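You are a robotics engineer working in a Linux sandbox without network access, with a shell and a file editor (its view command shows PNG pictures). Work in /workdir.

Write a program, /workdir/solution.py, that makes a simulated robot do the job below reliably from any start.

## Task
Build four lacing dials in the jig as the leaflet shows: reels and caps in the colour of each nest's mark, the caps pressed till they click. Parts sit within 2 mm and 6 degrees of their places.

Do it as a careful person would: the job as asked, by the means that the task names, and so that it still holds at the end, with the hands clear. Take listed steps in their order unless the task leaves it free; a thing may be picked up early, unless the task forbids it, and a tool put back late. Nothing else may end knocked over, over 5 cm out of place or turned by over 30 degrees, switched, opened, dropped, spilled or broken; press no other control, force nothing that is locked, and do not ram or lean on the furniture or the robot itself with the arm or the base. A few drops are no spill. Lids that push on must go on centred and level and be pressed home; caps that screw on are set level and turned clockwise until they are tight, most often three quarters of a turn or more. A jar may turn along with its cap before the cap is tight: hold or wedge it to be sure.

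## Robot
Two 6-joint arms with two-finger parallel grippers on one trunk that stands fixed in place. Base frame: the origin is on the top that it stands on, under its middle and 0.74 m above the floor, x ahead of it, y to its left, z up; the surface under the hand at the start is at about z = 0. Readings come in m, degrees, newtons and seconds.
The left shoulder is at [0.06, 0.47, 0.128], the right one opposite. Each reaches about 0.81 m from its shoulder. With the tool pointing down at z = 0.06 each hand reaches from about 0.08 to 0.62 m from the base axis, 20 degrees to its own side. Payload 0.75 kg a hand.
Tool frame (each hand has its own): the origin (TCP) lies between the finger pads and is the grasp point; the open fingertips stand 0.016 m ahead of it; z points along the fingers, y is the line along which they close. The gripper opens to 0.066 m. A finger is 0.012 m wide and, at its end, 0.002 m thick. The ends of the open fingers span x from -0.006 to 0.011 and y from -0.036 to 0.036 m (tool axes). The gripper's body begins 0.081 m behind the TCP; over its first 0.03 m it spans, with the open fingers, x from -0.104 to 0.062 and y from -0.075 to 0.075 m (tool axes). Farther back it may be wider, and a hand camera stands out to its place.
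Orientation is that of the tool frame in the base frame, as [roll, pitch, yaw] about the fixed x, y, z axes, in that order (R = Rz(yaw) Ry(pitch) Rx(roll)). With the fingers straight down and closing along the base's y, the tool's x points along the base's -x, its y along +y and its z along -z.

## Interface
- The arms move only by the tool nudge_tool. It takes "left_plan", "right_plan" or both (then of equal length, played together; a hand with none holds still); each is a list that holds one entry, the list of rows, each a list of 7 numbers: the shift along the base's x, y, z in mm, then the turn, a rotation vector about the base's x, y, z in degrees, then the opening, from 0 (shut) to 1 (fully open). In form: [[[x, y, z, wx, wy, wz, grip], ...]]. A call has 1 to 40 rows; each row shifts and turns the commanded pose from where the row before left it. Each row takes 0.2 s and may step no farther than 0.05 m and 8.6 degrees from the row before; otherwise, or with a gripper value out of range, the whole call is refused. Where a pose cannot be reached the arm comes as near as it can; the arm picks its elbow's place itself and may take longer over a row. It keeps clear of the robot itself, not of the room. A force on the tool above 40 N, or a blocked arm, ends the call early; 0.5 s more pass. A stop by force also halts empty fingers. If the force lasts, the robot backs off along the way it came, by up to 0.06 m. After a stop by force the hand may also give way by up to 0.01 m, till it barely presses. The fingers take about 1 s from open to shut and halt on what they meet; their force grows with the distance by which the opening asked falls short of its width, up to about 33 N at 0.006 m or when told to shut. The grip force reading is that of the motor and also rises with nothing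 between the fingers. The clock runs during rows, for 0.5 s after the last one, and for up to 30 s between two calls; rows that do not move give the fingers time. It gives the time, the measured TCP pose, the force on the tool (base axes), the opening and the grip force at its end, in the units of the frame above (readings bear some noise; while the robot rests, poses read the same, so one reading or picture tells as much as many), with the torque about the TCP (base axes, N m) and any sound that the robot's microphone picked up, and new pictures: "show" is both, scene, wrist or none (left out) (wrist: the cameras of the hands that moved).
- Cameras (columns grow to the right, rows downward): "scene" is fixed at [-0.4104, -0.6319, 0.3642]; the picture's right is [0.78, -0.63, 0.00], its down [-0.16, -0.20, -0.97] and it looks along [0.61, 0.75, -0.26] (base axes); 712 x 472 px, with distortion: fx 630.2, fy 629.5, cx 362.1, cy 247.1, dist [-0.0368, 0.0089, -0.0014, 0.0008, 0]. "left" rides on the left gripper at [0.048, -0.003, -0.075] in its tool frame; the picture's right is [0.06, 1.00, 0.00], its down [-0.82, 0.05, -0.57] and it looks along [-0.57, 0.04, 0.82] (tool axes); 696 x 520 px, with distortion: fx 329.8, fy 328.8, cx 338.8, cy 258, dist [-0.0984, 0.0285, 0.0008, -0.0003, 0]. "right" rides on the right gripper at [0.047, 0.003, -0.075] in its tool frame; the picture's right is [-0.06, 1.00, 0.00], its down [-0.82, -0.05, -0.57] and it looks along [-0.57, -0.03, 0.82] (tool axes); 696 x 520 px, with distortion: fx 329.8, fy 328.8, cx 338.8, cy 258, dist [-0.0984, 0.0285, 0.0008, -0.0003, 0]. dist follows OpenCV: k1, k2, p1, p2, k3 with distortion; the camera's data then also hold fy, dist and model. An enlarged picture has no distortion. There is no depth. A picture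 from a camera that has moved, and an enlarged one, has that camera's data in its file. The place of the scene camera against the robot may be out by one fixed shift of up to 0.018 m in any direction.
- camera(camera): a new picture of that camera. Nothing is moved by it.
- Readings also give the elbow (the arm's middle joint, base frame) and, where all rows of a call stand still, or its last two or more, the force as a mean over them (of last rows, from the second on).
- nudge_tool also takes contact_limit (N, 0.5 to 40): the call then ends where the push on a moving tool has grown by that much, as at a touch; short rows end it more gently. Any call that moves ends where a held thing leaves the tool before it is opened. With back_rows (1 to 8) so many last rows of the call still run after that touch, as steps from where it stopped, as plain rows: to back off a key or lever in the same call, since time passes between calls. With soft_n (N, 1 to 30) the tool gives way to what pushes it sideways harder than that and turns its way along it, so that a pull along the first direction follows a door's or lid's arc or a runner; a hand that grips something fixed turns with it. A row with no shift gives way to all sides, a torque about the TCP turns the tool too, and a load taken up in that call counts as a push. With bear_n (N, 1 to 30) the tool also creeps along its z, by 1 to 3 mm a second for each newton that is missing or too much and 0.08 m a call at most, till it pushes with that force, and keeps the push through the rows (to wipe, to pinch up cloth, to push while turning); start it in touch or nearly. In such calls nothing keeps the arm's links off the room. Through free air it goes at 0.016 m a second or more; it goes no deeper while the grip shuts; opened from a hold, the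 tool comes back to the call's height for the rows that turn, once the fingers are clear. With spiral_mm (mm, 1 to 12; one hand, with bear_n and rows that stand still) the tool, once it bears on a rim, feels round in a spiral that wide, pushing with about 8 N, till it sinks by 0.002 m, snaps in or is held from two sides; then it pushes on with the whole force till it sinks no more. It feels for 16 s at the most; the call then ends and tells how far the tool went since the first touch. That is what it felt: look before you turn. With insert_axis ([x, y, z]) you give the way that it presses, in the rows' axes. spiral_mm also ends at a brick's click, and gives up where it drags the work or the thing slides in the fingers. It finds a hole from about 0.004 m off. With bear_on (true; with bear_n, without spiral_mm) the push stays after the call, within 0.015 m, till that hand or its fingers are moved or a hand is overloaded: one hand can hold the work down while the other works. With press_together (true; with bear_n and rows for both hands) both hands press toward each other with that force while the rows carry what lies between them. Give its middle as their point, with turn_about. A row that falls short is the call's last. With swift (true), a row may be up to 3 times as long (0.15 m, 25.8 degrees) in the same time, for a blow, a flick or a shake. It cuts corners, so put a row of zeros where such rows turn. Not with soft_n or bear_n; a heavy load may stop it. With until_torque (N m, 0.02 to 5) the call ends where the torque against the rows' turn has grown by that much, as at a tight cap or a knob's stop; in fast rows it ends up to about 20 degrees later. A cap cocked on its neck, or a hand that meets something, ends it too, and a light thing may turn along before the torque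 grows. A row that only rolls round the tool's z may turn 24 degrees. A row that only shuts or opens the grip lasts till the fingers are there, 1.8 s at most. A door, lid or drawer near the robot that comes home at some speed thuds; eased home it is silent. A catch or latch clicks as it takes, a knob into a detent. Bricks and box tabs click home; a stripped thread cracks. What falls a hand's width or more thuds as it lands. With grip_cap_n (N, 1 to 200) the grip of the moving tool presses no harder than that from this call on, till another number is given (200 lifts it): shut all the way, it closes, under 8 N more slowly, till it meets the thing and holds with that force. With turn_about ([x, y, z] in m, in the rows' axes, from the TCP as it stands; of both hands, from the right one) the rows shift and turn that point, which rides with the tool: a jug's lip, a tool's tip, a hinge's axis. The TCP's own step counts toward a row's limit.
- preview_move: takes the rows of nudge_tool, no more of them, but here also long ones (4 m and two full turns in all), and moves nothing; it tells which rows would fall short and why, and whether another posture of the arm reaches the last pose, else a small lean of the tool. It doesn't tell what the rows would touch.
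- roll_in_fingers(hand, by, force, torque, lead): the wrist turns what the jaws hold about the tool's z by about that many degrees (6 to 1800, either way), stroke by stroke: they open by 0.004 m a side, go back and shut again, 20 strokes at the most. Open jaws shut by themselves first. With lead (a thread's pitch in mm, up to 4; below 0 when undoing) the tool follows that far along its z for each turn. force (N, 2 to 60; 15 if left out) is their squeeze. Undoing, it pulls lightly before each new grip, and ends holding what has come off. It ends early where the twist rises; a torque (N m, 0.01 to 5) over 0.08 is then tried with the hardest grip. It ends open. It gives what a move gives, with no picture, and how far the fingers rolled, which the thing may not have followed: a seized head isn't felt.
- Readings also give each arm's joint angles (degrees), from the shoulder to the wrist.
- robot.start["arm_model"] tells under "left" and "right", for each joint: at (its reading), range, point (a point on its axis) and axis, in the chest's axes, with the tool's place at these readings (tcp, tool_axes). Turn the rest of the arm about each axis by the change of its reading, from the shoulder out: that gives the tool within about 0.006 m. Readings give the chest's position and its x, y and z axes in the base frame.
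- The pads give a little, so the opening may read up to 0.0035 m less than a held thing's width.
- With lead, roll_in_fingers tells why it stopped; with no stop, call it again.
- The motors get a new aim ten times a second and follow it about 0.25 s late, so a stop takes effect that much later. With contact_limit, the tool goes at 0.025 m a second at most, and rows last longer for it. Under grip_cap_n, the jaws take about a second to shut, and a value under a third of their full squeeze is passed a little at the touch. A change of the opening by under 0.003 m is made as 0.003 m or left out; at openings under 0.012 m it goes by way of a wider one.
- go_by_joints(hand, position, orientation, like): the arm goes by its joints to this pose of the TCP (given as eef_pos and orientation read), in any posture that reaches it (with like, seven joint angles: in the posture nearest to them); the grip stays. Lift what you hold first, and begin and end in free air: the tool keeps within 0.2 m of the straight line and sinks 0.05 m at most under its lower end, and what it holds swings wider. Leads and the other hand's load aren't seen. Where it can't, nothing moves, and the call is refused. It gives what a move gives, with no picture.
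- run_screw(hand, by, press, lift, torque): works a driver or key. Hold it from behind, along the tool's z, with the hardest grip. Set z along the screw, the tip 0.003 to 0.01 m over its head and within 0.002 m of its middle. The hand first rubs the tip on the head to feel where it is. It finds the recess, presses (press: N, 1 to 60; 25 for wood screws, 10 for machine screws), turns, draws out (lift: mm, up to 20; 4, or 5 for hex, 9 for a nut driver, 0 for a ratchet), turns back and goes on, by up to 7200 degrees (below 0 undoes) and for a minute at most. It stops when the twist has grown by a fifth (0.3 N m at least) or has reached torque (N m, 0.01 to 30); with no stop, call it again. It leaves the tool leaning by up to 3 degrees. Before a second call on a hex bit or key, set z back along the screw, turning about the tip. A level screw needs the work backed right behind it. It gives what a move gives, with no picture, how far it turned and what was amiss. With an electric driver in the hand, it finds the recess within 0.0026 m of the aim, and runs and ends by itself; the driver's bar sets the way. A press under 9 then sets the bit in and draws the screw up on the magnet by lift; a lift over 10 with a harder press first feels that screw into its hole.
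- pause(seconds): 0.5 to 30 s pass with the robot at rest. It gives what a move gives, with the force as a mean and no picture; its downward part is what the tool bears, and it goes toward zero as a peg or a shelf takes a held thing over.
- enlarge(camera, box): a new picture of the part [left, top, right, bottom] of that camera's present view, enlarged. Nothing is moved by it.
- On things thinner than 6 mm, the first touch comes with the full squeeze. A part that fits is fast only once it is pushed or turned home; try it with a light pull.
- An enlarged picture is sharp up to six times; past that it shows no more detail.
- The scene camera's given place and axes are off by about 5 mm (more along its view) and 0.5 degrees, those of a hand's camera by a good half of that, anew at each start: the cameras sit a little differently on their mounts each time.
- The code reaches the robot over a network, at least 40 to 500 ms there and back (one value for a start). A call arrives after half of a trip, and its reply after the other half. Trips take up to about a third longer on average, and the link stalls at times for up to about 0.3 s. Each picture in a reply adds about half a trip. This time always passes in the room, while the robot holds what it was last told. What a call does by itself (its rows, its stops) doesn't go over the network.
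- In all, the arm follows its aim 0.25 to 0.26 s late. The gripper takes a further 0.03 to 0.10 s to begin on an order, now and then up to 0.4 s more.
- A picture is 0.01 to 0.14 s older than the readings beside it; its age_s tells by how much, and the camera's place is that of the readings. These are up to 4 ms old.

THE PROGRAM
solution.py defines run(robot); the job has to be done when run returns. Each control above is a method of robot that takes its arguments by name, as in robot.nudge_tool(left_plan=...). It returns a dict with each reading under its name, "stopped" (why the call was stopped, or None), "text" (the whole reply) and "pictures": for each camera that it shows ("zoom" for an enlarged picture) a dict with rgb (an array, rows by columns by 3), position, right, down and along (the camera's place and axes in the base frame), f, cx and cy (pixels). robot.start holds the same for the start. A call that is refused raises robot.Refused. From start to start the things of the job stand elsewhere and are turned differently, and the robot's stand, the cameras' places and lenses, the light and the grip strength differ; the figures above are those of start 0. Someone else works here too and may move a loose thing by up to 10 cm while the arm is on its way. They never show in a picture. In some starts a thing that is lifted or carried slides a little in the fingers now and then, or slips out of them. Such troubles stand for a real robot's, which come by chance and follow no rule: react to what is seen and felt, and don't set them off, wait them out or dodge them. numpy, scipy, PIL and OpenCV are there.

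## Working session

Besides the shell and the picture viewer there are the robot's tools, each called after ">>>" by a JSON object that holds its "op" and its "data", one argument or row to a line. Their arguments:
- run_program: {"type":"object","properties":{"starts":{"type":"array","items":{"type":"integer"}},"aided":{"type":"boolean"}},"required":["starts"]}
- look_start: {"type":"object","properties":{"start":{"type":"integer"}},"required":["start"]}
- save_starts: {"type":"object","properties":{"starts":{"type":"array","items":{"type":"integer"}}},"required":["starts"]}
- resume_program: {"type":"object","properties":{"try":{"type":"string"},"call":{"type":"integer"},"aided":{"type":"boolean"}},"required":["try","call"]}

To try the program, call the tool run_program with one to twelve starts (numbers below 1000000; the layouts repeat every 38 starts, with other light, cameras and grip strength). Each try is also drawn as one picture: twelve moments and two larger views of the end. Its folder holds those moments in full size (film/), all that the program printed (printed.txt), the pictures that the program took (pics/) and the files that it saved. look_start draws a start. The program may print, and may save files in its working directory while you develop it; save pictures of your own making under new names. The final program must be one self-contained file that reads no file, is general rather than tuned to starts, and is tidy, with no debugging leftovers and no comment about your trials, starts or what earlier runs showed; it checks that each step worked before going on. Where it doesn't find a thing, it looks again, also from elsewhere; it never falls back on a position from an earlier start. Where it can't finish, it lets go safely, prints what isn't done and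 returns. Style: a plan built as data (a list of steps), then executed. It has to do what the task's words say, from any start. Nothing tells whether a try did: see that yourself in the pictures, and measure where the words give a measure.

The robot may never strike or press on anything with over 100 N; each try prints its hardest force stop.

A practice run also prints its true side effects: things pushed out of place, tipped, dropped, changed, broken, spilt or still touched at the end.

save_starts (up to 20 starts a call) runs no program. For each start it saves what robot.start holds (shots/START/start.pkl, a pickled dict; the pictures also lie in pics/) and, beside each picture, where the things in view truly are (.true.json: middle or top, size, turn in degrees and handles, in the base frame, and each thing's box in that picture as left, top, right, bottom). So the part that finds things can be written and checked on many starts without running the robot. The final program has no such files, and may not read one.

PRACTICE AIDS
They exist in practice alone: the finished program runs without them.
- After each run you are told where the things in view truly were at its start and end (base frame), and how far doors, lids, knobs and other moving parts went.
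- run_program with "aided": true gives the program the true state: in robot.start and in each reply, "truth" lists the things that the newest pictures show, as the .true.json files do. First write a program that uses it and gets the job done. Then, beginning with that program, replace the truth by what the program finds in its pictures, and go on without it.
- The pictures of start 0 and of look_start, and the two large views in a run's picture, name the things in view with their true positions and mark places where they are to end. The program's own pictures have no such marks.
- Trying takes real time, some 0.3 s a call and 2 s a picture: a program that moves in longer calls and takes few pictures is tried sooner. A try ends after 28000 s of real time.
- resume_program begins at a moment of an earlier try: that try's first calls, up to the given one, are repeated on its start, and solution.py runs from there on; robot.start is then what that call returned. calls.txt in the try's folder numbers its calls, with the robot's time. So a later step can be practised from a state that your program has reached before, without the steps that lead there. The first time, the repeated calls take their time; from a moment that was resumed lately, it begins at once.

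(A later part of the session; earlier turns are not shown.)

```bash
cd /workdir && cat src/50_find.py src/55_hunt.py src/60_bench.py
```

```text
# ---------------------------------------------------------------------------- finding things

BENCH = np.array([(-200.0, -690.0), (680.0, 690.0)])       # where loose parts are looked for


def blobs(mask):
    closed = cv2.morphologyEx(np.uint8(mask), cv2.MORPH_CLOSE, np.ones((3, 3), np.uint8))
    outlines = cv2.findContours(closed, cv2.RETR_EXTERNAL, cv2.CHAIN_APPROX_NONE)[0]
    return [outline[:, 0] for outline in outlines if len(outline) >= 16]


def find_marks(view, masks):
    """The coloured oblongs that could be the jig's marks: (colour, middle)."""
    marks = []
    for colour in ("red", "blue"):
        for outline in blobs(masks[..., COLOURS.index(colour)] * view.clear):
            footprint = np.float32(view.on_level(outline, JIG_TOP)[:, :2])
            middle, sides, _ = cv2.minAreaRect(footprint)
            if 27 < max(sides) < 46 and 5 < min(sides) < 13 and view.shows(outline).all():
                marks.append((colour, np.array(middle)))
    return marks


def find_jig(view):
    """The colours of the marks from left to right and the jig's fit, if all four marks show."""
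    bench = bench_colour(view)
    marks = [] if bench is None else find_marks(view, colour_masks(view, bench))
    model = np.array([(np.mean(MARK_X), y, 0) for y in NEST_Y])
    spread, found = np.array([20, 20, 20, 0.04, 0.04, 0.1]), []
    for row in permutations(marks[:8], 4):
        colours, middles = zip(*row)
        steps = np.diff(middles, axis=0)
        lengths = np.linalg.norm(steps, axis=1)
        if np.abs(lengths - 66).max() > 14 or np.abs(steps - steps.mean(axis=0)).max() > 9:
            continue
        level = Pose.flat(*np.mean(middles, axis=0), JIG_TOP, np.arctan2(*steps[1] * (1, -1)))
        guess = view.pose.inverse() @ level @ Pose.flat(-np.mean(MARK_X), 0)
        pixels = view.project(np.c_[middles, [JIG_TOP] * 4])
        step = least_squares(lambda s: np.r_[(view.pixels(guess.nudged(s)(model)) - pixels).ravel(),
                                             s / spread], np.zeros(6)).x
        pose = guess.nudged(step)
        for _ in range(3):
            fit = fit_shape([view], jig_shape(colours, range(4)), pose, spread, 1.2)
            pose = fit.pose
        if fit.share > 0.55:
            found.append((colours, fit))
    return max(found, key=lambda pair: pair[1].share, default=None)


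def fit_fingers(picture, arm):
    view = View(picture, Pose())
    shape, given = fingers_shape(arm.opening), arm.given_mount.inverse()
    fits = [fit_shape([view], shape, given.shifted((0, 0, depth)), [3] * 3 + [0.3 * DEG] * 3, 8)
            for depth in (-6, -3, 0, 3, 6)]
    return max(fits, key=lambda fit: fit.matched)


def silhouette(view, part, corner, size):
    mask = np.zeros(size[::-1], np.uint8)
    for points in part.hulls():
        pixels = np.int32((view.project(points) - corner) * 8)
        cv2.fillConvexPoly(mask, cv2.convexHull(pixels), 1, shift=3)
    return mask > 0


def middle_of(mask):
    return np.argwhere(mask).mean(axis=0)[::-1]


def explain_blob(view, masks, outline, kind, colour):
    """Lay an upright part over a blob: how well it covers it (0 to 1), and the part."""
    margin = int(np.ptp(outline, axis=0).max() * 0.6) + 4
    corner = np.maximum(outline.min(axis=0) - margin, 0)
    end = np.minimum(outline.max(axis=0) + margin, view.size)
    window = np.s_[corner[1]:end[1], corner[0]:end[0]]
    clear = view.clear[window] > 0
    blob = cv2.fillPoly(np.zeros(clear.shape, np.uint8), [cv2.convexHull(outline - corner)], 1) > 0
    blob &= clear
    if masks[window][blob, COLOURS.index(colour)].mean() < 0.35:
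        return 0.0, None
    target = view.on_level(middle_of(blob) + corner, kind.height / 3)[0]
    footprint = view.on_level(outline, 1.0)[:, :2]
    if not 0.9 < np.ptp(footprint, axis=0).max() / kind.radius < 4.5:
        return 0.0, None
    best, place = (0.0, None), target * (1, 1, 0)
    for yaw in np.arange(0, np.pi, 15 * DEG) if kind is HOUSING else (0.0,):
        for _ in range(4):
            part = Part(kind, colour, Pose.flat(*place, yaw))
            model = silhouette(view, part, corner, end - corner)
            if not np.any(model & clear):
                return best
            place = place + target - view.on_level(middle_of(model & clear) + corner, kind.height / 3)[0]
        around = cv2.dilate(np.uint8(model), np.ones((9, 9), np.uint8)).astype(bool) & clear & ~model
        if np.any(around) and masks[window][around, 0].mean() > 0.5:
            overlap = np.sum(model & blob) / np.sum((model & clear) | blob)
            best = max(best, (overlap, part), key=lambda pair: pair[0])
    return best


def find_parts(view, masks):
    """The loose parts that stand upright on the bench in this view."""
    parts = []
    for colour in COLOURS[1:]:
        for outline in blobs(masks[..., COLOURS.index(colour)] * view.clear):
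            place = view.on_level(outline.mean(axis=0), 5.0)[0]
            if np.any(place[:2] < BENCH[0]) or np.any(place[:2] > BENCH[1]):
                continue
            if np.linalg.norm((place - view.pose.t)[:2]) > max(1.5 * view.pose.t[2], 170):
                continue
            overlap, part = max((explain_blob(view, masks, outline, kind, colour)
                                 for kind in KINDS if colour in kind.colours), key=lambda pair: pair[0])
            if overlap > 0.76:
                whole = view.shows(view.project(np.vstack(part.hulls(2.0)))).mean()
                part.doubt = np.linalg.norm(place - view.pose.t) * (1 if whole > 0.97 else 4)
                part.overlap = overlap  #D
                if whole > 0.7:
                    parts.append(part)
    return parts


def fit_held(view, part, closing):
    """Fit a held part, posed in the camera's frame; it may have tipped about the closing axis."""
    fits = []
    for angle in (0, -8, 8, -16, 16, -26, 26):
        spin = turn(closing * angle * DEG)
        guess = Pose(spin, part.waist - spin @ part.waist) @ part.pose
        for search in (3, 1.2):
            fit = fit_shape([view], part.shape, guess, spread_of(part.kind, 2, 1.5, 2.5, 5), search)
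            guess = fit.pose
        fits.append(fit)
        if fit.share > 0.8:
            break
    return max(fits, key=lambda fit: fit.matched)

# ---------------------------------------------------------------------------- finding a fallen part

PATCH, PATCH_PIXEL, TILE = 144, 0.6, 28.0       # a patch's pixels, the mm of one, and the mm between patches
BINS = 8                                        # directions of edges that are told apart


@cache
def templates(kind, colour):
    """How a part looks in any attitude and at a few sizes: for each, its axes in the camera's
    frame and its size, then the offsets in a patch of some of its edge points and of its body."""
    shape, eye = kind.shape(colour), np.array([0, 0, -150.0])
    body = np.vstack([rim(max((inner + outer) / 2, 0.8 * outer), (low + high) / 2, colour, stretch,
                          count=int(outer)).points for inner, outer, low, high, stretch in shape.solids])
    spins = np.arange(0, np.pi, 30 * DEG) if kind is HOUSING else [0]
    found = []
    for tilt in np.radians(np.arange(0, 91 if kind in (RING, CAP) else 181, 15)):
        bearings = np.linspace(0, 2 * np.pi, max(1, round(24 * np.sin(tilt))), endpoint=False)
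        for bearing, spin in product(bearings, spins):
            axes = turn(UP * bearing) @ turn((0, np.pi - tilt, 0)) @ turn(UP * spin)
            pose = Pose(axes, -axes[:, 2] * kind.height / 2)
            edges = shape.edges(pose.inverse()(eye)).moved(pose)
            edges = edges[np.linspace(0, len(edges.points) - 1, 56).astype(int)]
            bins = np.rint(np.arctan2(edges.along[:, 0], -edges.along[:, 1]) / np.pi * BINS) % BINS
            for size in (0.94, 1.0, 1.06):
                offsets = [np.rint(p[:, :2] / (1 - p[:, 2:] / eye[2]) * size / PATCH_PIXEL) @ (1, PATCH)
                           for p in (edges.points, pose(body))]
                found.append((axes, size, np.int32(offsets[0] + bins * PATCH ** 2), np.int32(offsets[1])))
    return [np.array(column) for column in zip(*found)]


def patch_toward(view, point):
    """A camera turned straight at a point, and where the view shows each pixel of its patch."""
    ray = point - view.pose.t
    distance = np.linalg.norm(ray)
    right = np.cross(view.pose.R[:, 1], ray)
    right /= np.linalg.norm(right)
    camera = Pose(np.c_[right, np.cross(ray / distance, right), ray / distance], view.pose.t)
    x, y = np.meshgrid(*[(np.arange(PATCH) - PATCH / 2) * PATCH_PIXEL] * 2)
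    return camera, distance, view.project(camera(np.stack([x, y, 0 * x + distance], -1)))


def edge_maps(patch, shown):
    """For each direction, how clearly an edge runs near each pixel of a patch (0 to 1)."""
    logs = np.log(cv2.GaussianBlur(patch, (0, 0), 0.6) + 25)
    slopes = np.stack([cv2.Sobel(logs, cv2.CV_32F, *way) / 8 for way in ((1, 0), (0, 1))], -1)
    steepest = np.argmax(np.linalg.norm(slopes, axis=-1), axis=-1)
    slope = np.take_along_axis(slopes, steepest[..., None, None], axis=2)[:, :, 0]
    strength = np.clip(np.linalg.norm(slope, axis=-1) / 0.04 - 0.25, 0, 1)
    angle = np.arctan2(slope[..., 1], slope[..., 0])
    maps = [cv2.dilate(strength * np.cos(angle - k * np.pi / BINS) ** 10, np.ones((3, 3))) for k in range(BINS)]
    return np.float32([np.where(shown, cv2.GaussianBlur(m, (3, 3), 0), 0.4) for m in maps])


def guesses_near(view, mask, unknown, kind, colour, point):
    """The best (score, pose) of a part in any attitude about a point; `mask` shows its colour and
    `unknown` where no known part lies."""
    axes, sizes, edge_offsets, body_offsets = templates(kind, colour)
    camera, distance, pixels = patch_toward(view, point)
    shown = view.shows(pixels)
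    coloured = view.sample(mask, pixels) * shown
    fresh = coloured * view.sample(unknown, pixels)
    steps = np.arange(-24, 25, 2) + PATCH // 2
    middles = (steps[:, None] * PATCH + steps).ravel()
    middles = middles[cv2.blur(fresh, (int(1.6 * kind.radius / PATCH_PIXEL),) * 2).ravel()[middles] > 0.15]
    if not len(middles):
        return []
    fine = view.focal[0] * PATCH_PIXEL / distance
    maps = edge_maps(view.sample(cv2.GaussianBlur(view.smooth, (0, 0), 0.3 * fine), pixels), shown).ravel()
    edges, body, new = (sum(image.ravel()[column[:, None] + middles] for column in offsets.T) / offsets.shape[1]
                        for image, offsets in ((maps, edge_offsets), (coloured, body_offsets), (fresh, body_offsets)))
    scores = edges * np.minimum(body / 0.75, 1) ** 2 * np.minimum(new / 0.4, 1)
    guesses = []
    for best in np.argsort(-scores.max(axis=1))[:40]:
        row, column = divmod(middles[np.argmax(scores[best])], PATCH)
        middle = np.r_[(np.array([column, row]) - PATCH / 2) * PATCH_PIXEL, distance] / sizes[best]
        pose = camera @ Pose(axes[best], middle - axes[best][:, 2] * kind.height / 2)
        if all(pose.R[:, 2] @ other.R[:, 2] < np.cos(25 * DEG) for _, other in guesses):
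            guesses.append((scores[best].max(), pose))
    return guesses[:4]


def turned_over(part):
    flip = Pose(turn((np.pi, 0, 0)), UP * part.kind.height)
    return replace(part, pose=part.pose @ flip)


def shows_its_top(view, part):
    """Whether the face of a ring or cap that is turned to the camera is its top: the ring's is
    plain where its foot is stepped, and the cap's bears a pale badge."""
    height = part.kind.height * (part.pose.inverse()(view.pose.t)[2] > 0)
    radii = np.linspace(8.7, 12.7, 17) if part.kind is RING else np.linspace(1, 7, 7)
    pixels = view.project(part.pose(np.stack([rim(radius, height, "pale").points for radius in radii], 1)))
    colours = view.sample(cv2.GaussianBlur(view.smooth, (0, 0), 1.5), pixels)[view.shows(pixels).all(axis=1)]
    if not len(colours):
        return True
    if part.kind is CAP:
        trace('  badge', np.median(colours.min(axis=2) / (colours.max(axis=2) + 1)))  #D
        return np.median(colours.min(axis=2) / (colours.max(axis=2) + 1)) > 0.62
    light = np.log(colours.mean(axis=2) + 4)
    trace('  plain', np.percentile(np.abs(light[:, 3:] - light[:, :-3]).max(axis=1), (25, 50, 75)) * 100)  #D
    return np.median(np.abs(light[:, 3:] - light[:, :-3]).max(axis=1)) < 0.04


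def fit_fallen(view, kind, colour, guesses):
    """Fit a part to an enlarged picture from guessed poses; the part and its share of edges found."""
    def refined(part):
        pose = view.pose.inverse() @ part.pose
        for search in (2.5, 1.2, 1.2):
            fit = fit_shape([view], part.shape, pose, spread_of(kind, 6, 6, 10, 15), search)
            pose = fit.pose
        return replace(part, pose=view.pose @ pose), fit

    part, fit = max((refined(Part(kind, colour, pose)) for pose in guesses),
                    key=lambda pair: pair[1].share * pair[1].matched)
    if kind in (RING, CAP) and shows_its_top(view, part) != (part.pose.inverse()(view.pose.t)[2] > 0):
        part, fit = refined(turned_over(part))
    return part, fit.share


def spread_of(kind, sideways, upward, tilt, yaw):
    return [sideways, sideways, upward, tilt * DEG, tilt * DEG, yaw * DEG if kind is HOUSING else 1e-4]

# ---------------------------------------------------------------------------- the bench

CELL = 5.0
LEAFLET_LEAN, LEAFLET_HEIGHT = 0.35, 275.0
BODY = np.array([(x, y, z) for z in (-81, -150) for x in (-35, 25) for y in (-75, -38, 0, 38, 75)]
                + [(x, y, z) for z in (-81, -150) for x in (-104, -70) for y in (-25, 25)]
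                + [(x, y, z) for x, z in ((45, -66), (57, -68), (62, -81)) for y in (-16, 0, 16)])


@cache
def hand_points(opening):
    """Points on the outside of the fingers and of the gripper's body, in the tool's frame."""
    fingers = [(x, side * (opening / 2 + out), TIP[2] - rise)
               for rise in (0, 4, 8, 13, 19, 26, 40, 60) for side in (1, -1)
               for x in np.linspace(-1 - 0.36 * rise, 10 + 0.2 * rise, 3) for out in (0, 3 + 0.44 * rise)]
    return np.vstack([fingers, BODY])


def gap_to_box(points, box):
    return np.linalg.norm(np.maximum(np.maximum(box[0] - points, points - box[1]), 0), axis=1)


def gap_to_tube(points, radius, top, stretch=0.0, foot=-np.inf):
    out = np.hypot(np.maximum(np.abs(points[:, 0]) - stretch, 0), points[:, 1]) - radius
    return np.hypot(np.maximum(out, 0), points[:, 2] - np.clip(points[:, 2], foot, top))


class Bench:
    """What the cameras have shown so far: loose parts, the dials in the jig, and the leaflet."""

    def __init__(self, arms):
        self.arms = arms
        self.calibration = Calibration(arms)
        self.marks = None
        self.loose = []
        self.dials = [[] for _ in NEST_Y]       # the parts in each nest, posed in the jig's frame
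        self.green = {}
        self.failed = []                        # holds that did not work
        self.missing = []                       # parts as they were last seen before they went
        self.dropped = None                     # a part that fell and has not been seen since
        self.extent = np.zeros((2, 2))          # the box round all parts seen, which lies on the bench
        x, y = np.meshgrid(*(np.arange(low, high, CELL) for low, high in BENCH.T), indexing="ij")
        self.cells = np.stack([x, y, 0 * x], -1)
        self.seen_bare, self.seen_pale = np.zeros((2, *x.shape), bool)
        self.leaflet_gap = np.full(x.shape, 1000.0)

    @property
    def jig(self):
        return self.calibration.jig

    def built(self):
        return [part.moved(self.jig) for dial in self.dials for part in dial]

    def seat(self, nest, kind):
        """Where a part belongs, in the jig's frame: in the nest, or on the housing's axis."""
        x, y = self.dials[nest][0].pose.t[:2] if self.dials[nest] else (0, NEST_Y[nest])
        return Pose.flat(x, y, kind.seat)

    def colour_for(self, nest, kind):
        return kind.colours[0] if len(kind.colours) == 1 else self.marks[nest]

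    def known_hulls(self, arm):
        """Hulls round the parts in the jig, those that have fallen, and the one in this hand."""
        parts = self.built() + [part for part in self.loose if part.fallen]
        parts += [arm.held.moved(arm.tool)] if arm.held else []
        return [hull for part in parts for hull in part.hulls(2.5)]

    def masks(self, arm, view):
        green = bench_colour(view)
        if green is not None:
            self.green[arm] = green
        return colour_masks(view, self.green[arm])

    def note(self, arm, view):
        """Bring the map up to date with a view; returns the loose parts that it shows."""
        view = view.without([self.jig(corners(PLATE + [(-2, -2, 0), (2, 2, 1)]))] + self.known_hulls(arm))
        masks = self.masks(arm, view)
        self.note_leaflet(view, masks)
        found = find_parts(view, masks)
        for old in [part for part in self.loose if not part.fallen]:
            new = min(found, key=lambda part: apart(part.pose.t, old.pose.t), default=None)
            if new and apart(new.pose.t, old.pose.t) < 20:
                if apart(new.pose.t, old.pose.t) < 10 and new.doubt > 1.5 * old.doubt:
                    found[found.index(new)] = old
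                self.loose.remove(old)
            elif is_gone(view, masks, old):
                self.lose(old)
        self.loose += found
        places = np.vstack([self.extent, *(part.pose.t[:2] for part in found)])
        self.extent = np.array([places.min(axis=0), places.max(axis=0)])
        return found

    def tiles(self, view):
        """Points over the bench and the jig that this view shows from near by."""
        step = round(TILE / CELL - 0.5)
        points = self.cells[::step, ::step][self.leaflet_gap[::step, ::step] > 0]
        points = points + np.outer(np.where(gap_to_box(self.jig.inverse()(points), PLATE) < 10, 25, 9), UP)
        near = np.linalg.norm((points - view.pose.t)[:, :2], axis=1) < 1.1 * view.pose.t[2]
        return points[near & view.shows(view.project(points))]

    def guesses(self, arm, view, kind, colour, points):
        """Scored poses, best first, in which a part that is not on the map may lie near these points."""
        mask = np.ascontiguousarray(colour_masks(view, self.green[arm])[..., COLOURS.index(colour)])
        known = [hull for part in self.loose + self.built() if part.colour == colour for hull in part.hulls(1.0)]
        unknown = np.float32(1 - view.covered_by(known))
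        guesses = [guess for point in points for guess in guesses_near(view, mask, unknown, kind, colour, point)]
        return sorted(guesses, key=lambda guess: -guess[0])

    def take_in(self, part):
        """Enter a part that was found after a fall: as seated in a nest, as standing, or as fallen."""
        in_jig = part.moved(self.jig.inverse())
        for nest, dial in enumerate(self.dials):
            seat = self.seat(nest, part.kind)
            due = len(dial) == KINDS.index(part.kind) and part.colour == self.colour_for(nest, part.kind)
            if due and part.kind is not CAP and is_seated(part.kind, in_jig.pose, seat):
                dial.append(Part(part.kind, part.colour, seat))
                return
        part.fallen = part.pose.tilt > 10 * DEG or part.lowest > 5
        over_jig = gap_to_box(in_jig.middle[None] * (1, 1, 0), PLATE)[0] == 0
        part.floor = JIG_TOP * over_jig
        if not part.fallen:
            part.pose, part.doubt = Pose.flat(*part.pose.t[:2], 0, part.pose.yaw), 300.0
        self.loose.append(part)

    def lose(self, part):
        self.loose = [other for other in self.loose if other is not part]
        self.missing.append(part)

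    def note_leaflet(self, view, masks):
        """The leaflet is the large pale patch behind the jig that no view has shown as bare."""
        in_camera = view.pose.inverse()(self.cells)
        pixels = view.pixels(in_camera)
        shown = view.shows(pixels) & (in_camera[..., 2] > 0.6 * np.linalg.norm(in_camera, axis=-1))
        bare = cv2.erode(masks[..., 0], np.ones((7, 7), np.uint8))
        self.seen_bare |= shown & (view.sample(bare, pixels) > 0.5)
        self.seen_pale |= shown & (view.sample(masks[..., 0], pixels) < 0.5)
        patch = np.uint8(self.seen_pale & ~self.seen_bare & (self.jig.inverse()(self.cells)[..., 0] > 50))
        patch = cv2.morphologyEx(patch, cv2.MORPH_OPEN, np.ones((15, 15), np.uint8))
        self.leaflet_gap = np.minimum(cv2.distanceTransform(1 - patch, cv2.DIST_L2, 5) * CELL, 1000)

    def gap_to_tall(self, points, hands=()):
        """The least distance from these points to the leaflet, the post, the arms' bases and
        these hands."""
        shifted = points[:, :2] - np.outer(points[:, 2], LEAFLET_LEAN * self.jig.R[:2, 0])
        cell = np.clip(np.int32((shifted - BENCH[0]) / CELL + 0.5), 0, np.array(self.leaflet_gap.shape) - 1)
        leaflet = np.maximum(self.leaflet_gap[cell[:, 0], cell[:, 1]], points[:, 2] - LEAFLET_HEIGHT)
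        gaps = [leaflet, gap_to_tube(points, 45, 60), gap_to_tube(points, 28, 600)]
        gaps += [gap_to_tube(points - arm.pivots[0] * (1, 1, 0), 70, 150) for arm in self.arms]
        gaps += [gap_to_tube(points - hand * (1, 1, 0), 130, 600) for hand in hands]
        return min(gap.min() for gap in gaps)

    def clearance(self, stance, opening, ignored, floor):
        """The least distance from a hand to the arms' base plates, the parts, and the jig unless
        that is the floor on which it works."""
        points = hand_pose(stance)(hand_points(opening))
        gaps = [gap_to_box(self.jig.inverse()(points + UP * 6 * (floor > 0)), PLATE).min()]
        gaps += [gap_to_tube(points - arm.pivots[0] * (1, 1, 0), 105, 12).min() for arm in self.arms]
        for part in self.loose + self.built():
            if part is not ignored and apart(part.pose.t, points[0]) < 200:
                local = part.pose.inverse()(points)
                gaps += [gap_to_tube(local, outer, high, stretch, low).min()
                         for _, outer, low, high, stretch in part.shape.solids]
        return min(gaps)

    def free_spots(self, kind, ignored):
        """Places seen bare in front of the robot where a part could stand, and the room there."""
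        spots = self.cells[::2, ::2][self.seen_bare[::2, ::2]]
        x, y = spots[:, 0], np.abs(spots[:, 1])
        spots = spots[(y < 300) & (x > 200 - 0.25 * y) & (x < min(460, self.extent[1, 0] + 20))]
        gaps = [gap_to_box(self.jig.inverse()(spots), PLATE) - 5]
        gaps += [np.linalg.norm(spots - other.pose.t, axis=1) - other.kind.radius
                 for other in self.loose if other is not ignored]
        room = np.min(gaps, axis=0) - kind.radius
        return spots[room > 9], room[room > 9]

    def fit_jig(self, arm, view, search):
        empty = [nest for nest, dial in enumerate(self.dials) if not dial]
        view = view.without(self.known_hulls(arm))
        pose = view.pose.inverse() @ self.jig
        for reach in (search, 1.2):
            fit = fit_shape([view], jig_shape(self.marks, empty), pose, [5] * 3 + [DEG] * 3, reach)
            pose = fit.pose
        return fit if fit.share > 0.55 and fit.matched > 50 else None


def apart(a, b):
    return np.hypot(a[0] - b[0], a[1] - b[1])


def is_seated(kind, pose, seat):
    between = seat.inverse() @ pose
    highest = 4.0 if kind is REEL else 1.8
    square = kind is not HOUSING or abs(wrap(between.yaw, np.pi)) < 5 * DEG
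    return (np.hypot(*between.t[:2]) < 1.7 and -5 < between.t[2] < highest
            and between.tilt < 5.5 * DEG and square)


def is_gone(view, masks, part):
    """Whether the view shows bare bench where the part was."""
    points = np.vstack(part.hulls())
    if view.pose.inverse()(points)[:, 2].min() < 20 or view.shows(view.project(points)).mean() < 0.9:
        return False
    return masks[view.covered_by(part.hulls()) > 0, 0].mean() > 0.8
```

```bash
cd /workdir && cat src/70_moves.py src/75_holds.py src/90_plan.py
```

```text
# ---------------------------------------------------------------------------- getting about

TRAVEL = 62.0                   # fingertip height at which a carried part clears everything low
HUBS = ((250, 300), (230, 170), (330, 420), (190, 260))     # open places to turn at, y to the arm's side


def stance_at(x, y, z, yaw=0.0, lean=0.0):
    return np.array([x, y, z, yaw, lean], float)


def raised(stance, z):
    return np.r_[stance[:2], max(stance[2], z), stance[3:]]


def toward(stance, place, distance):
    way = np.r_[place[:2] - stance[:2], 0, 0, 0]
    return stance + way * min(1, distance / np.linalg.norm(way))


def stances_along(waypoints):
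    stances = []
    for start, end in zip(waypoints, waypoints[1:]):
        way = end - start
        count = np.ceil(max(np.linalg.norm(way[:3]) / 28, np.abs(way[3:]).max() / (6 * DEG)) - 0.02)
        if count:
            shares = np.linspace(0, 1, int(count) + 2)[1:]
            stances += [start + way * (0.5 * s + 0.25 - 0.25 * np.cos(np.pi * s)) for s in shares]
    return stances or [waypoints[-1]]


def ways_to(arm, goal):
    """Lists of waypoints to a stance, shortest first: straight, or by way of an open place."""
    start = arm.stance
    first, last = raised(start, TRAVEL), raised(goal, TRAVEL)
    middles = [[]]
    for x, y in HUBS:
        hub = np.array([x, y * arm.side, (first[2] + last[2]) / 2])
        middles += [[np.r_[hub, (first[3:] + last[3:]) / 2]], [np.r_[hub, first[3:]], np.r_[hub, last[3:]]]]
    if apart(start, goal) < 10 and np.abs(start[3:] - goal[3:]).max() < 10 * DEG:
        return [[start, goal]]
    return sorted(([start, first, *middle, last, goal] for middle in middles),
                  key=lambda way: len(stances_along(way)))


def find_path(bench, arm, goal, then=()):
    """A path of joint readings to a stance that keeps clear of all tall things, or None.

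    The stances in `then` must be in reach from its end as well."""
    points = hand_points(FULL_OPENING)
    ends, hands = [arm.stance, goal, *then], [other.tool.t for other in bench.arms if other is not arm]
    needed = min(25, min(bench.gap_to_tall(hand_pose(end)(points), hands) for end in ends) - 3)
    refusals = 0
    for way in ways_to(arm, goal):
        stances = stances_along(way)
        if any(bench.gap_to_tall(hand_pose(stance)(points), hands) < needed for stance in stances):
            continue
        path = [arm.angles_for(stance, 12 * DEG, INWARD_SWING + DEG) for stance in [*stances, *then]]
        if any(angles is None for angles in path):
            continue
        if arm.may_follow(path):
            return path[:len(stances)]
        refusals += 1
        if refusals == 2:
            break
    return None


class NoWay(Setback):
    """The hand stayed where it was, as no way led to its goal."""


def go(bench, arm, goal, then=()):
    path = find_path(bench, arm, goal, then)
    if path is None:
        raise NoWay(f"the {arm.name} hand found no way")
    if not arm.follow(path):
        raise Setback(f"the {arm.name} hand was stopped")

# ---------------------------------------------------------------------------- choosing a hold

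LEANS = np.radians([0, -12, 12, -23, 23, -33, 33, -40, 42, 49, 54, 57])
NEST_LEANS = LEANS[:5]
NEAR_LEANS = np.radians([-36, 50])      # how far the hand may lean to set a part down about upright
EDGE_LEANS = np.radians([-44, 59])      # and on its edge
YAWS = np.radians(np.arange(-180, 180, 15))
EASY_REACH = 500.0


@dataclass
class Hold:
    """A way for one hand to stand round a part."""
    cost: float
    arm: Arm
    stance: np.ndarray
    opening: float

    @property
    def margins(self):
        """The stance, and one a little nearer the arm's base that corrections may lead to."""
        return [self.stance, toward(self.stance, self.arm.pivots[0], 8) - (0, 0, 2, 0, 0)]


def facing(arm, place, yaw, lean=0.0):
    """A stance whose yaw is counted the way that the arm's wrist can turn."""
    bearing = arm.bearing(place)
    return np.r_[place, bearing + wrap(yaw - bearing), lean]


def stance_round(arm, part, yaw, lean):
    sink = 1.2 + 2 * np.sin(part.pose.tilt) - 2 * abs(np.sin(lean))
    place = part.waist - UP * sink
    place[2] = max(place[2], part.floor + 0.8 + 2 * abs(np.sin(lean)))
    return facing(arm, place, yaw, lean)


def in_reach(arm, stance):
    untwisted = abs(stance[3] - arm.bearing(hand_pose(stance)(WRIST))) < 160 * DEG
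    return untwisted and all(arm.angles_for(s) is not None for s in (stance, raised(stance, TRAVEL)))


def strain(bench, arm, stance):
    """What a stance costs for leaning, a long or cramped reach, tall things near and having failed."""
    pose = hand_pose(stance)
    tall = bench.gap_to_tall(pose(hand_points(FULL_OPENING)))
    cramp = 215 - np.linalg.norm(pose((-11, 0, -77)) - (*arm.pivots[0, :2], 35))
    if tall < 8 or cramp > 45 or pose(BODY)[:, 2].min() < 5 or not in_reach(arm, stance):
        return np.inf
    failures = sum(hold.arm is arm and apart(hold.stance, stance) < 20
                   and np.abs(hold.stance[3:] - stance[3:]).max() < 0.3 for hold in bench.failed)
    stretch = apart(pose(WRIST), arm.pivots[0]) - EASY_REACH
    excess = np.maximum([stretch / 25, cramp / 6, (35 - tall) / 6], 0)
    return abs(stance[4]) / (3 * DEG) + excess @ excess + 10 * failures


def holds_at(bench, arm, part, leans=LEANS, yaws=YAWS, ignored=None):
    """The ways this hand can stand round a part without touching anything, best first."""
    holds = []
    for lean in leans if apart(part.pose.t, arm.pivots[0]) < 720 else ():
        if holds and min(hold.cost for hold in holds) < abs(lean) / (3 * DEG):
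            break
        for yaw in yaws:
            stance = stance_round(arm, part, yaw, lean)
            cost = strain(bench, arm, stance) + (wrap(yaw - arm.bearing(stance) / 2) / 1.5) ** 2
            for spare in (7.0, 4.0) if cost < np.inf else ():
                low = bench.clearance(stance, part.width + 2 * spare, ignored or part, part.floor)
                if low > (5 if spare > 5 else 1.5):
                    cost += max(0, 9 - low) ** 2 / 4 + 7 - spare
                    holds.append(Hold(cost, arm, stance, part.width + 2 * spare))
                    break
    return sorted(holds, key=lambda hold: hold.cost)


def hold_at_nest(bench, arm, part, nest, lean, turns):
    """The best way for this hand to stand over a nest, turned by one of these angles against
    the jig, or None; its camera is best on the marks' side."""
    seated = Part(part.kind, part.colour, bench.jig @ bench.seat(nest, part.kind))
    stances = [stance_round(arm, seated, bench.jig.yaw + angle, lean) for angle in turns]
    holds = [Hold(strain(bench, arm, stance) + min(12, (wrap(angle) / 0.6) ** 2), arm, stance, 0.0)
             for stance, angle in zip(stances, turns)]
    return min((hold for hold in holds if hold.cost < np.inf), key=lambda hold: hold.cost, default=None)


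def direct_routes(bench, part, nest):
    """Ways to take an upright part straight to a nest: (hold at the part, hold at the nest)."""
    for arm in bench.arms:
        best = np.inf
        for lean in NEST_LEANS:
            end = abs(lean) / (1.5 * DEG) < best and hold_at_nest(bench, arm, part, nest, lean, YAWS[::2])
            for start in holds_at(bench, arm, part, [lean]) if end else ():
                if part.kind is HOUSING:
                    turns = start.stance[3] - part.pose.yaw + np.array([0, np.pi])
                    end = hold_at_nest(bench, arm, part, nest, lean, turns)
                if end and start.cost + end.cost < best:
                    best = start.cost + end.cost
                    yield start, end


def hold_at_free_spot(bench, giver, part, lean, taker, taking_leans, room_wanted=30, ignored=None):
    """A way for one hand to set a part down where another, or the same, can pick it up; or None.

    Its cost counts the picking up as well."""
    spots, room = bench.free_spots(part.kind, ignored)
    reach = np.array([np.linalg.norm((spots - arm.pivots[0])[:, :2], axis=1) for arm in (giver, taker)])
    excess = np.maximum(np.maximum(reach - EASY_REACH, 0) / 25, np.maximum(300 - reach, 0) / 50)
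    costs = np.sum(excess ** 2, axis=0) + np.maximum(room_wanted - room, 0) ** 2 / room_wanted
    holds, tried = [], []
    for spot in spots[np.argsort(costs + reach[0] / 500)]:
        if len(holds) == 4 or len(tried) == 30:
            break
        if all(apart(spot, other) > 25 for other in tried):
            tried.append(spot)
            there = part.moved(Pose(t=spot - (*part.waist[:2], part.lowest)))
            for taking in holds_at(bench, taker, there, taking_leans, YAWS[::2], ignored)[:1]:
                holds += [replace(hold, cost=hold.cost + taking.cost + len(tried))
                          for hold in holds_at(bench, giver, there, [lean], YAWS, ignored)[:1]]
    return min(holds, key=lambda hold: hold.cost, default=None)


def relay_routes(bench, part, nest):
    """Ways to set an upright part down where it can be taken on to the nest; the costs count that."""
    starts = [hold for giver in bench.arms for hold in holds_at(bench, giver, part)[:1]]
    for taker in bench.arms:
        ends = [hold_at_nest(bench, taker, part, nest, lean, YAWS[::2]) for lean in NEST_LEANS]
        last = min(filter(None, ends), key=lambda hold: hold.cost, default=None)
        for start in starts if last else ():
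            end = hold_at_free_spot(bench, start.arm, part, start.stance[4], taker, last.stance[4:], ignored=part)
            if end:
                yield start, replace(end, cost=end.cost + last.cost)


def holds_across(bench, arm, part, lean):
    """This hand's holds at a fallen part that close square to its axis."""
    axis = part.pose.R[:, 2]
    slant = np.hypot(*axis[:2])
    swerves = YAWS if slant < 0.2 else np.radians([0, 180, 12, -12, 168, -168])
    return holds_at(bench, arm, part, [lean], np.arctan2(axis[1], axis[0]) + swerves)


def righting_routes(bench, part):
    """Ways to set a fallen part down more nearly upright, by leaning the hand from one side to
    the other; failing that, ways to move it as it lies to a place with room for that."""
    turning, moving = [], []
    for arm, lean in product(bench.arms, LEANS):
        for start in holds_across(bench, arm, part, lean)[:6]:
            axis = turn(-UP * start.stance[3]) @ part.pose.R[:, 2]
            upright = wrap(lean - np.arctan2(-axis[0], axis[2]))
            final = np.clip(upright, *(EDGE_LEANS if abs(upright) > 100 * DEG else NEAR_LEANS))
            left = abs(final - upright)
            if left < 88 * DEG and left < max(part.pose.tilt - 30 * DEG, DEG):
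                turning.append((start.cost + left / (2 * DEG), start, final))
            moving.append((start.cost + 100, start, lean))
    for options in (turning, moving):
        for cost, start, final in sorted(options, key=lambda option: option[0])[:4]:
            spin = turn(hand_pose(start.stance).R[:, 1] * (start.stance[4] - final))
            after = part.moved(Pose(spin))
            next_leans = np.radians([49, 54] if after.pose.tilt > 120 * DEG else [0])
            end = hold_at_free_spot(bench, start.arm, after, final, start.arm, next_leans, 60, part)
            if end:
                yield replace(start, cost=cost), replace(end, opening=part.width + 14)
                return


def route_cost(route):
    return route[0].cost + route[1].cost


# ---------------------------------------------------------------------------- the plan

@dataclass(frozen=True)
class Step:
    words: str
    action: callable
    arguments: tuple = ()


LEFT, RIGHT = 0, 1
ATTEMPTS = 10
LEAFLET = [(kind, 0) for kind in KINDS] + [(kind, nest) for kind in KINDS for nest in (1, 2, 3)]
PLAN = [
    Step("calibrate the left arm at the jig", Job.calibrate, (LEFT,)),
    Step("calibrate the right arm at the jig", Job.calibrate, (RIGHT,)),
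    Step("look over the right of the bench", Job.survey, (RIGHT,)),
    Step("look over the left of the bench", Job.survey, (LEFT,)),
    *(Step(f"fit a {kind.name} in nest {nest + 1} from the left", Job.fit_part, (kind, nest))
      for kind, nest in LEAFLET),
    Step("take the hands away", Job.withdraw),
]


def attempt(job, action, *arguments):
    """Do something once; returns what went wrong, or None."""
    try:
        action(job, *arguments)
    except (Setback, job.robot.Refused) as setback:
        say(setback)  #D
        return str(setback)
    return None


def carry_out(job, step):
    """Do a step, tidying up after each setback; returns the last setback if it never worked."""
    for _ in range(ATTEMPTS):
        setback = attempt(job, step.action, *step.arguments)
        if setback is None:
            return None
        if all(attempt(job, Job.recover) for _ in range(4)):
            break
    return setback


def run(robot):
    job = Job(robot)
    for number, step in enumerate(PLAN):
        setback = carry_out(job, step)
        if setback:
            attempt(job, Job.withdraw)
            print(f"Stopped: {setback}. Not done:", "; ".join(step.words for step in PLAN[number:]))
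            return
    print("Four dials are built and their caps have snapped home.")
```

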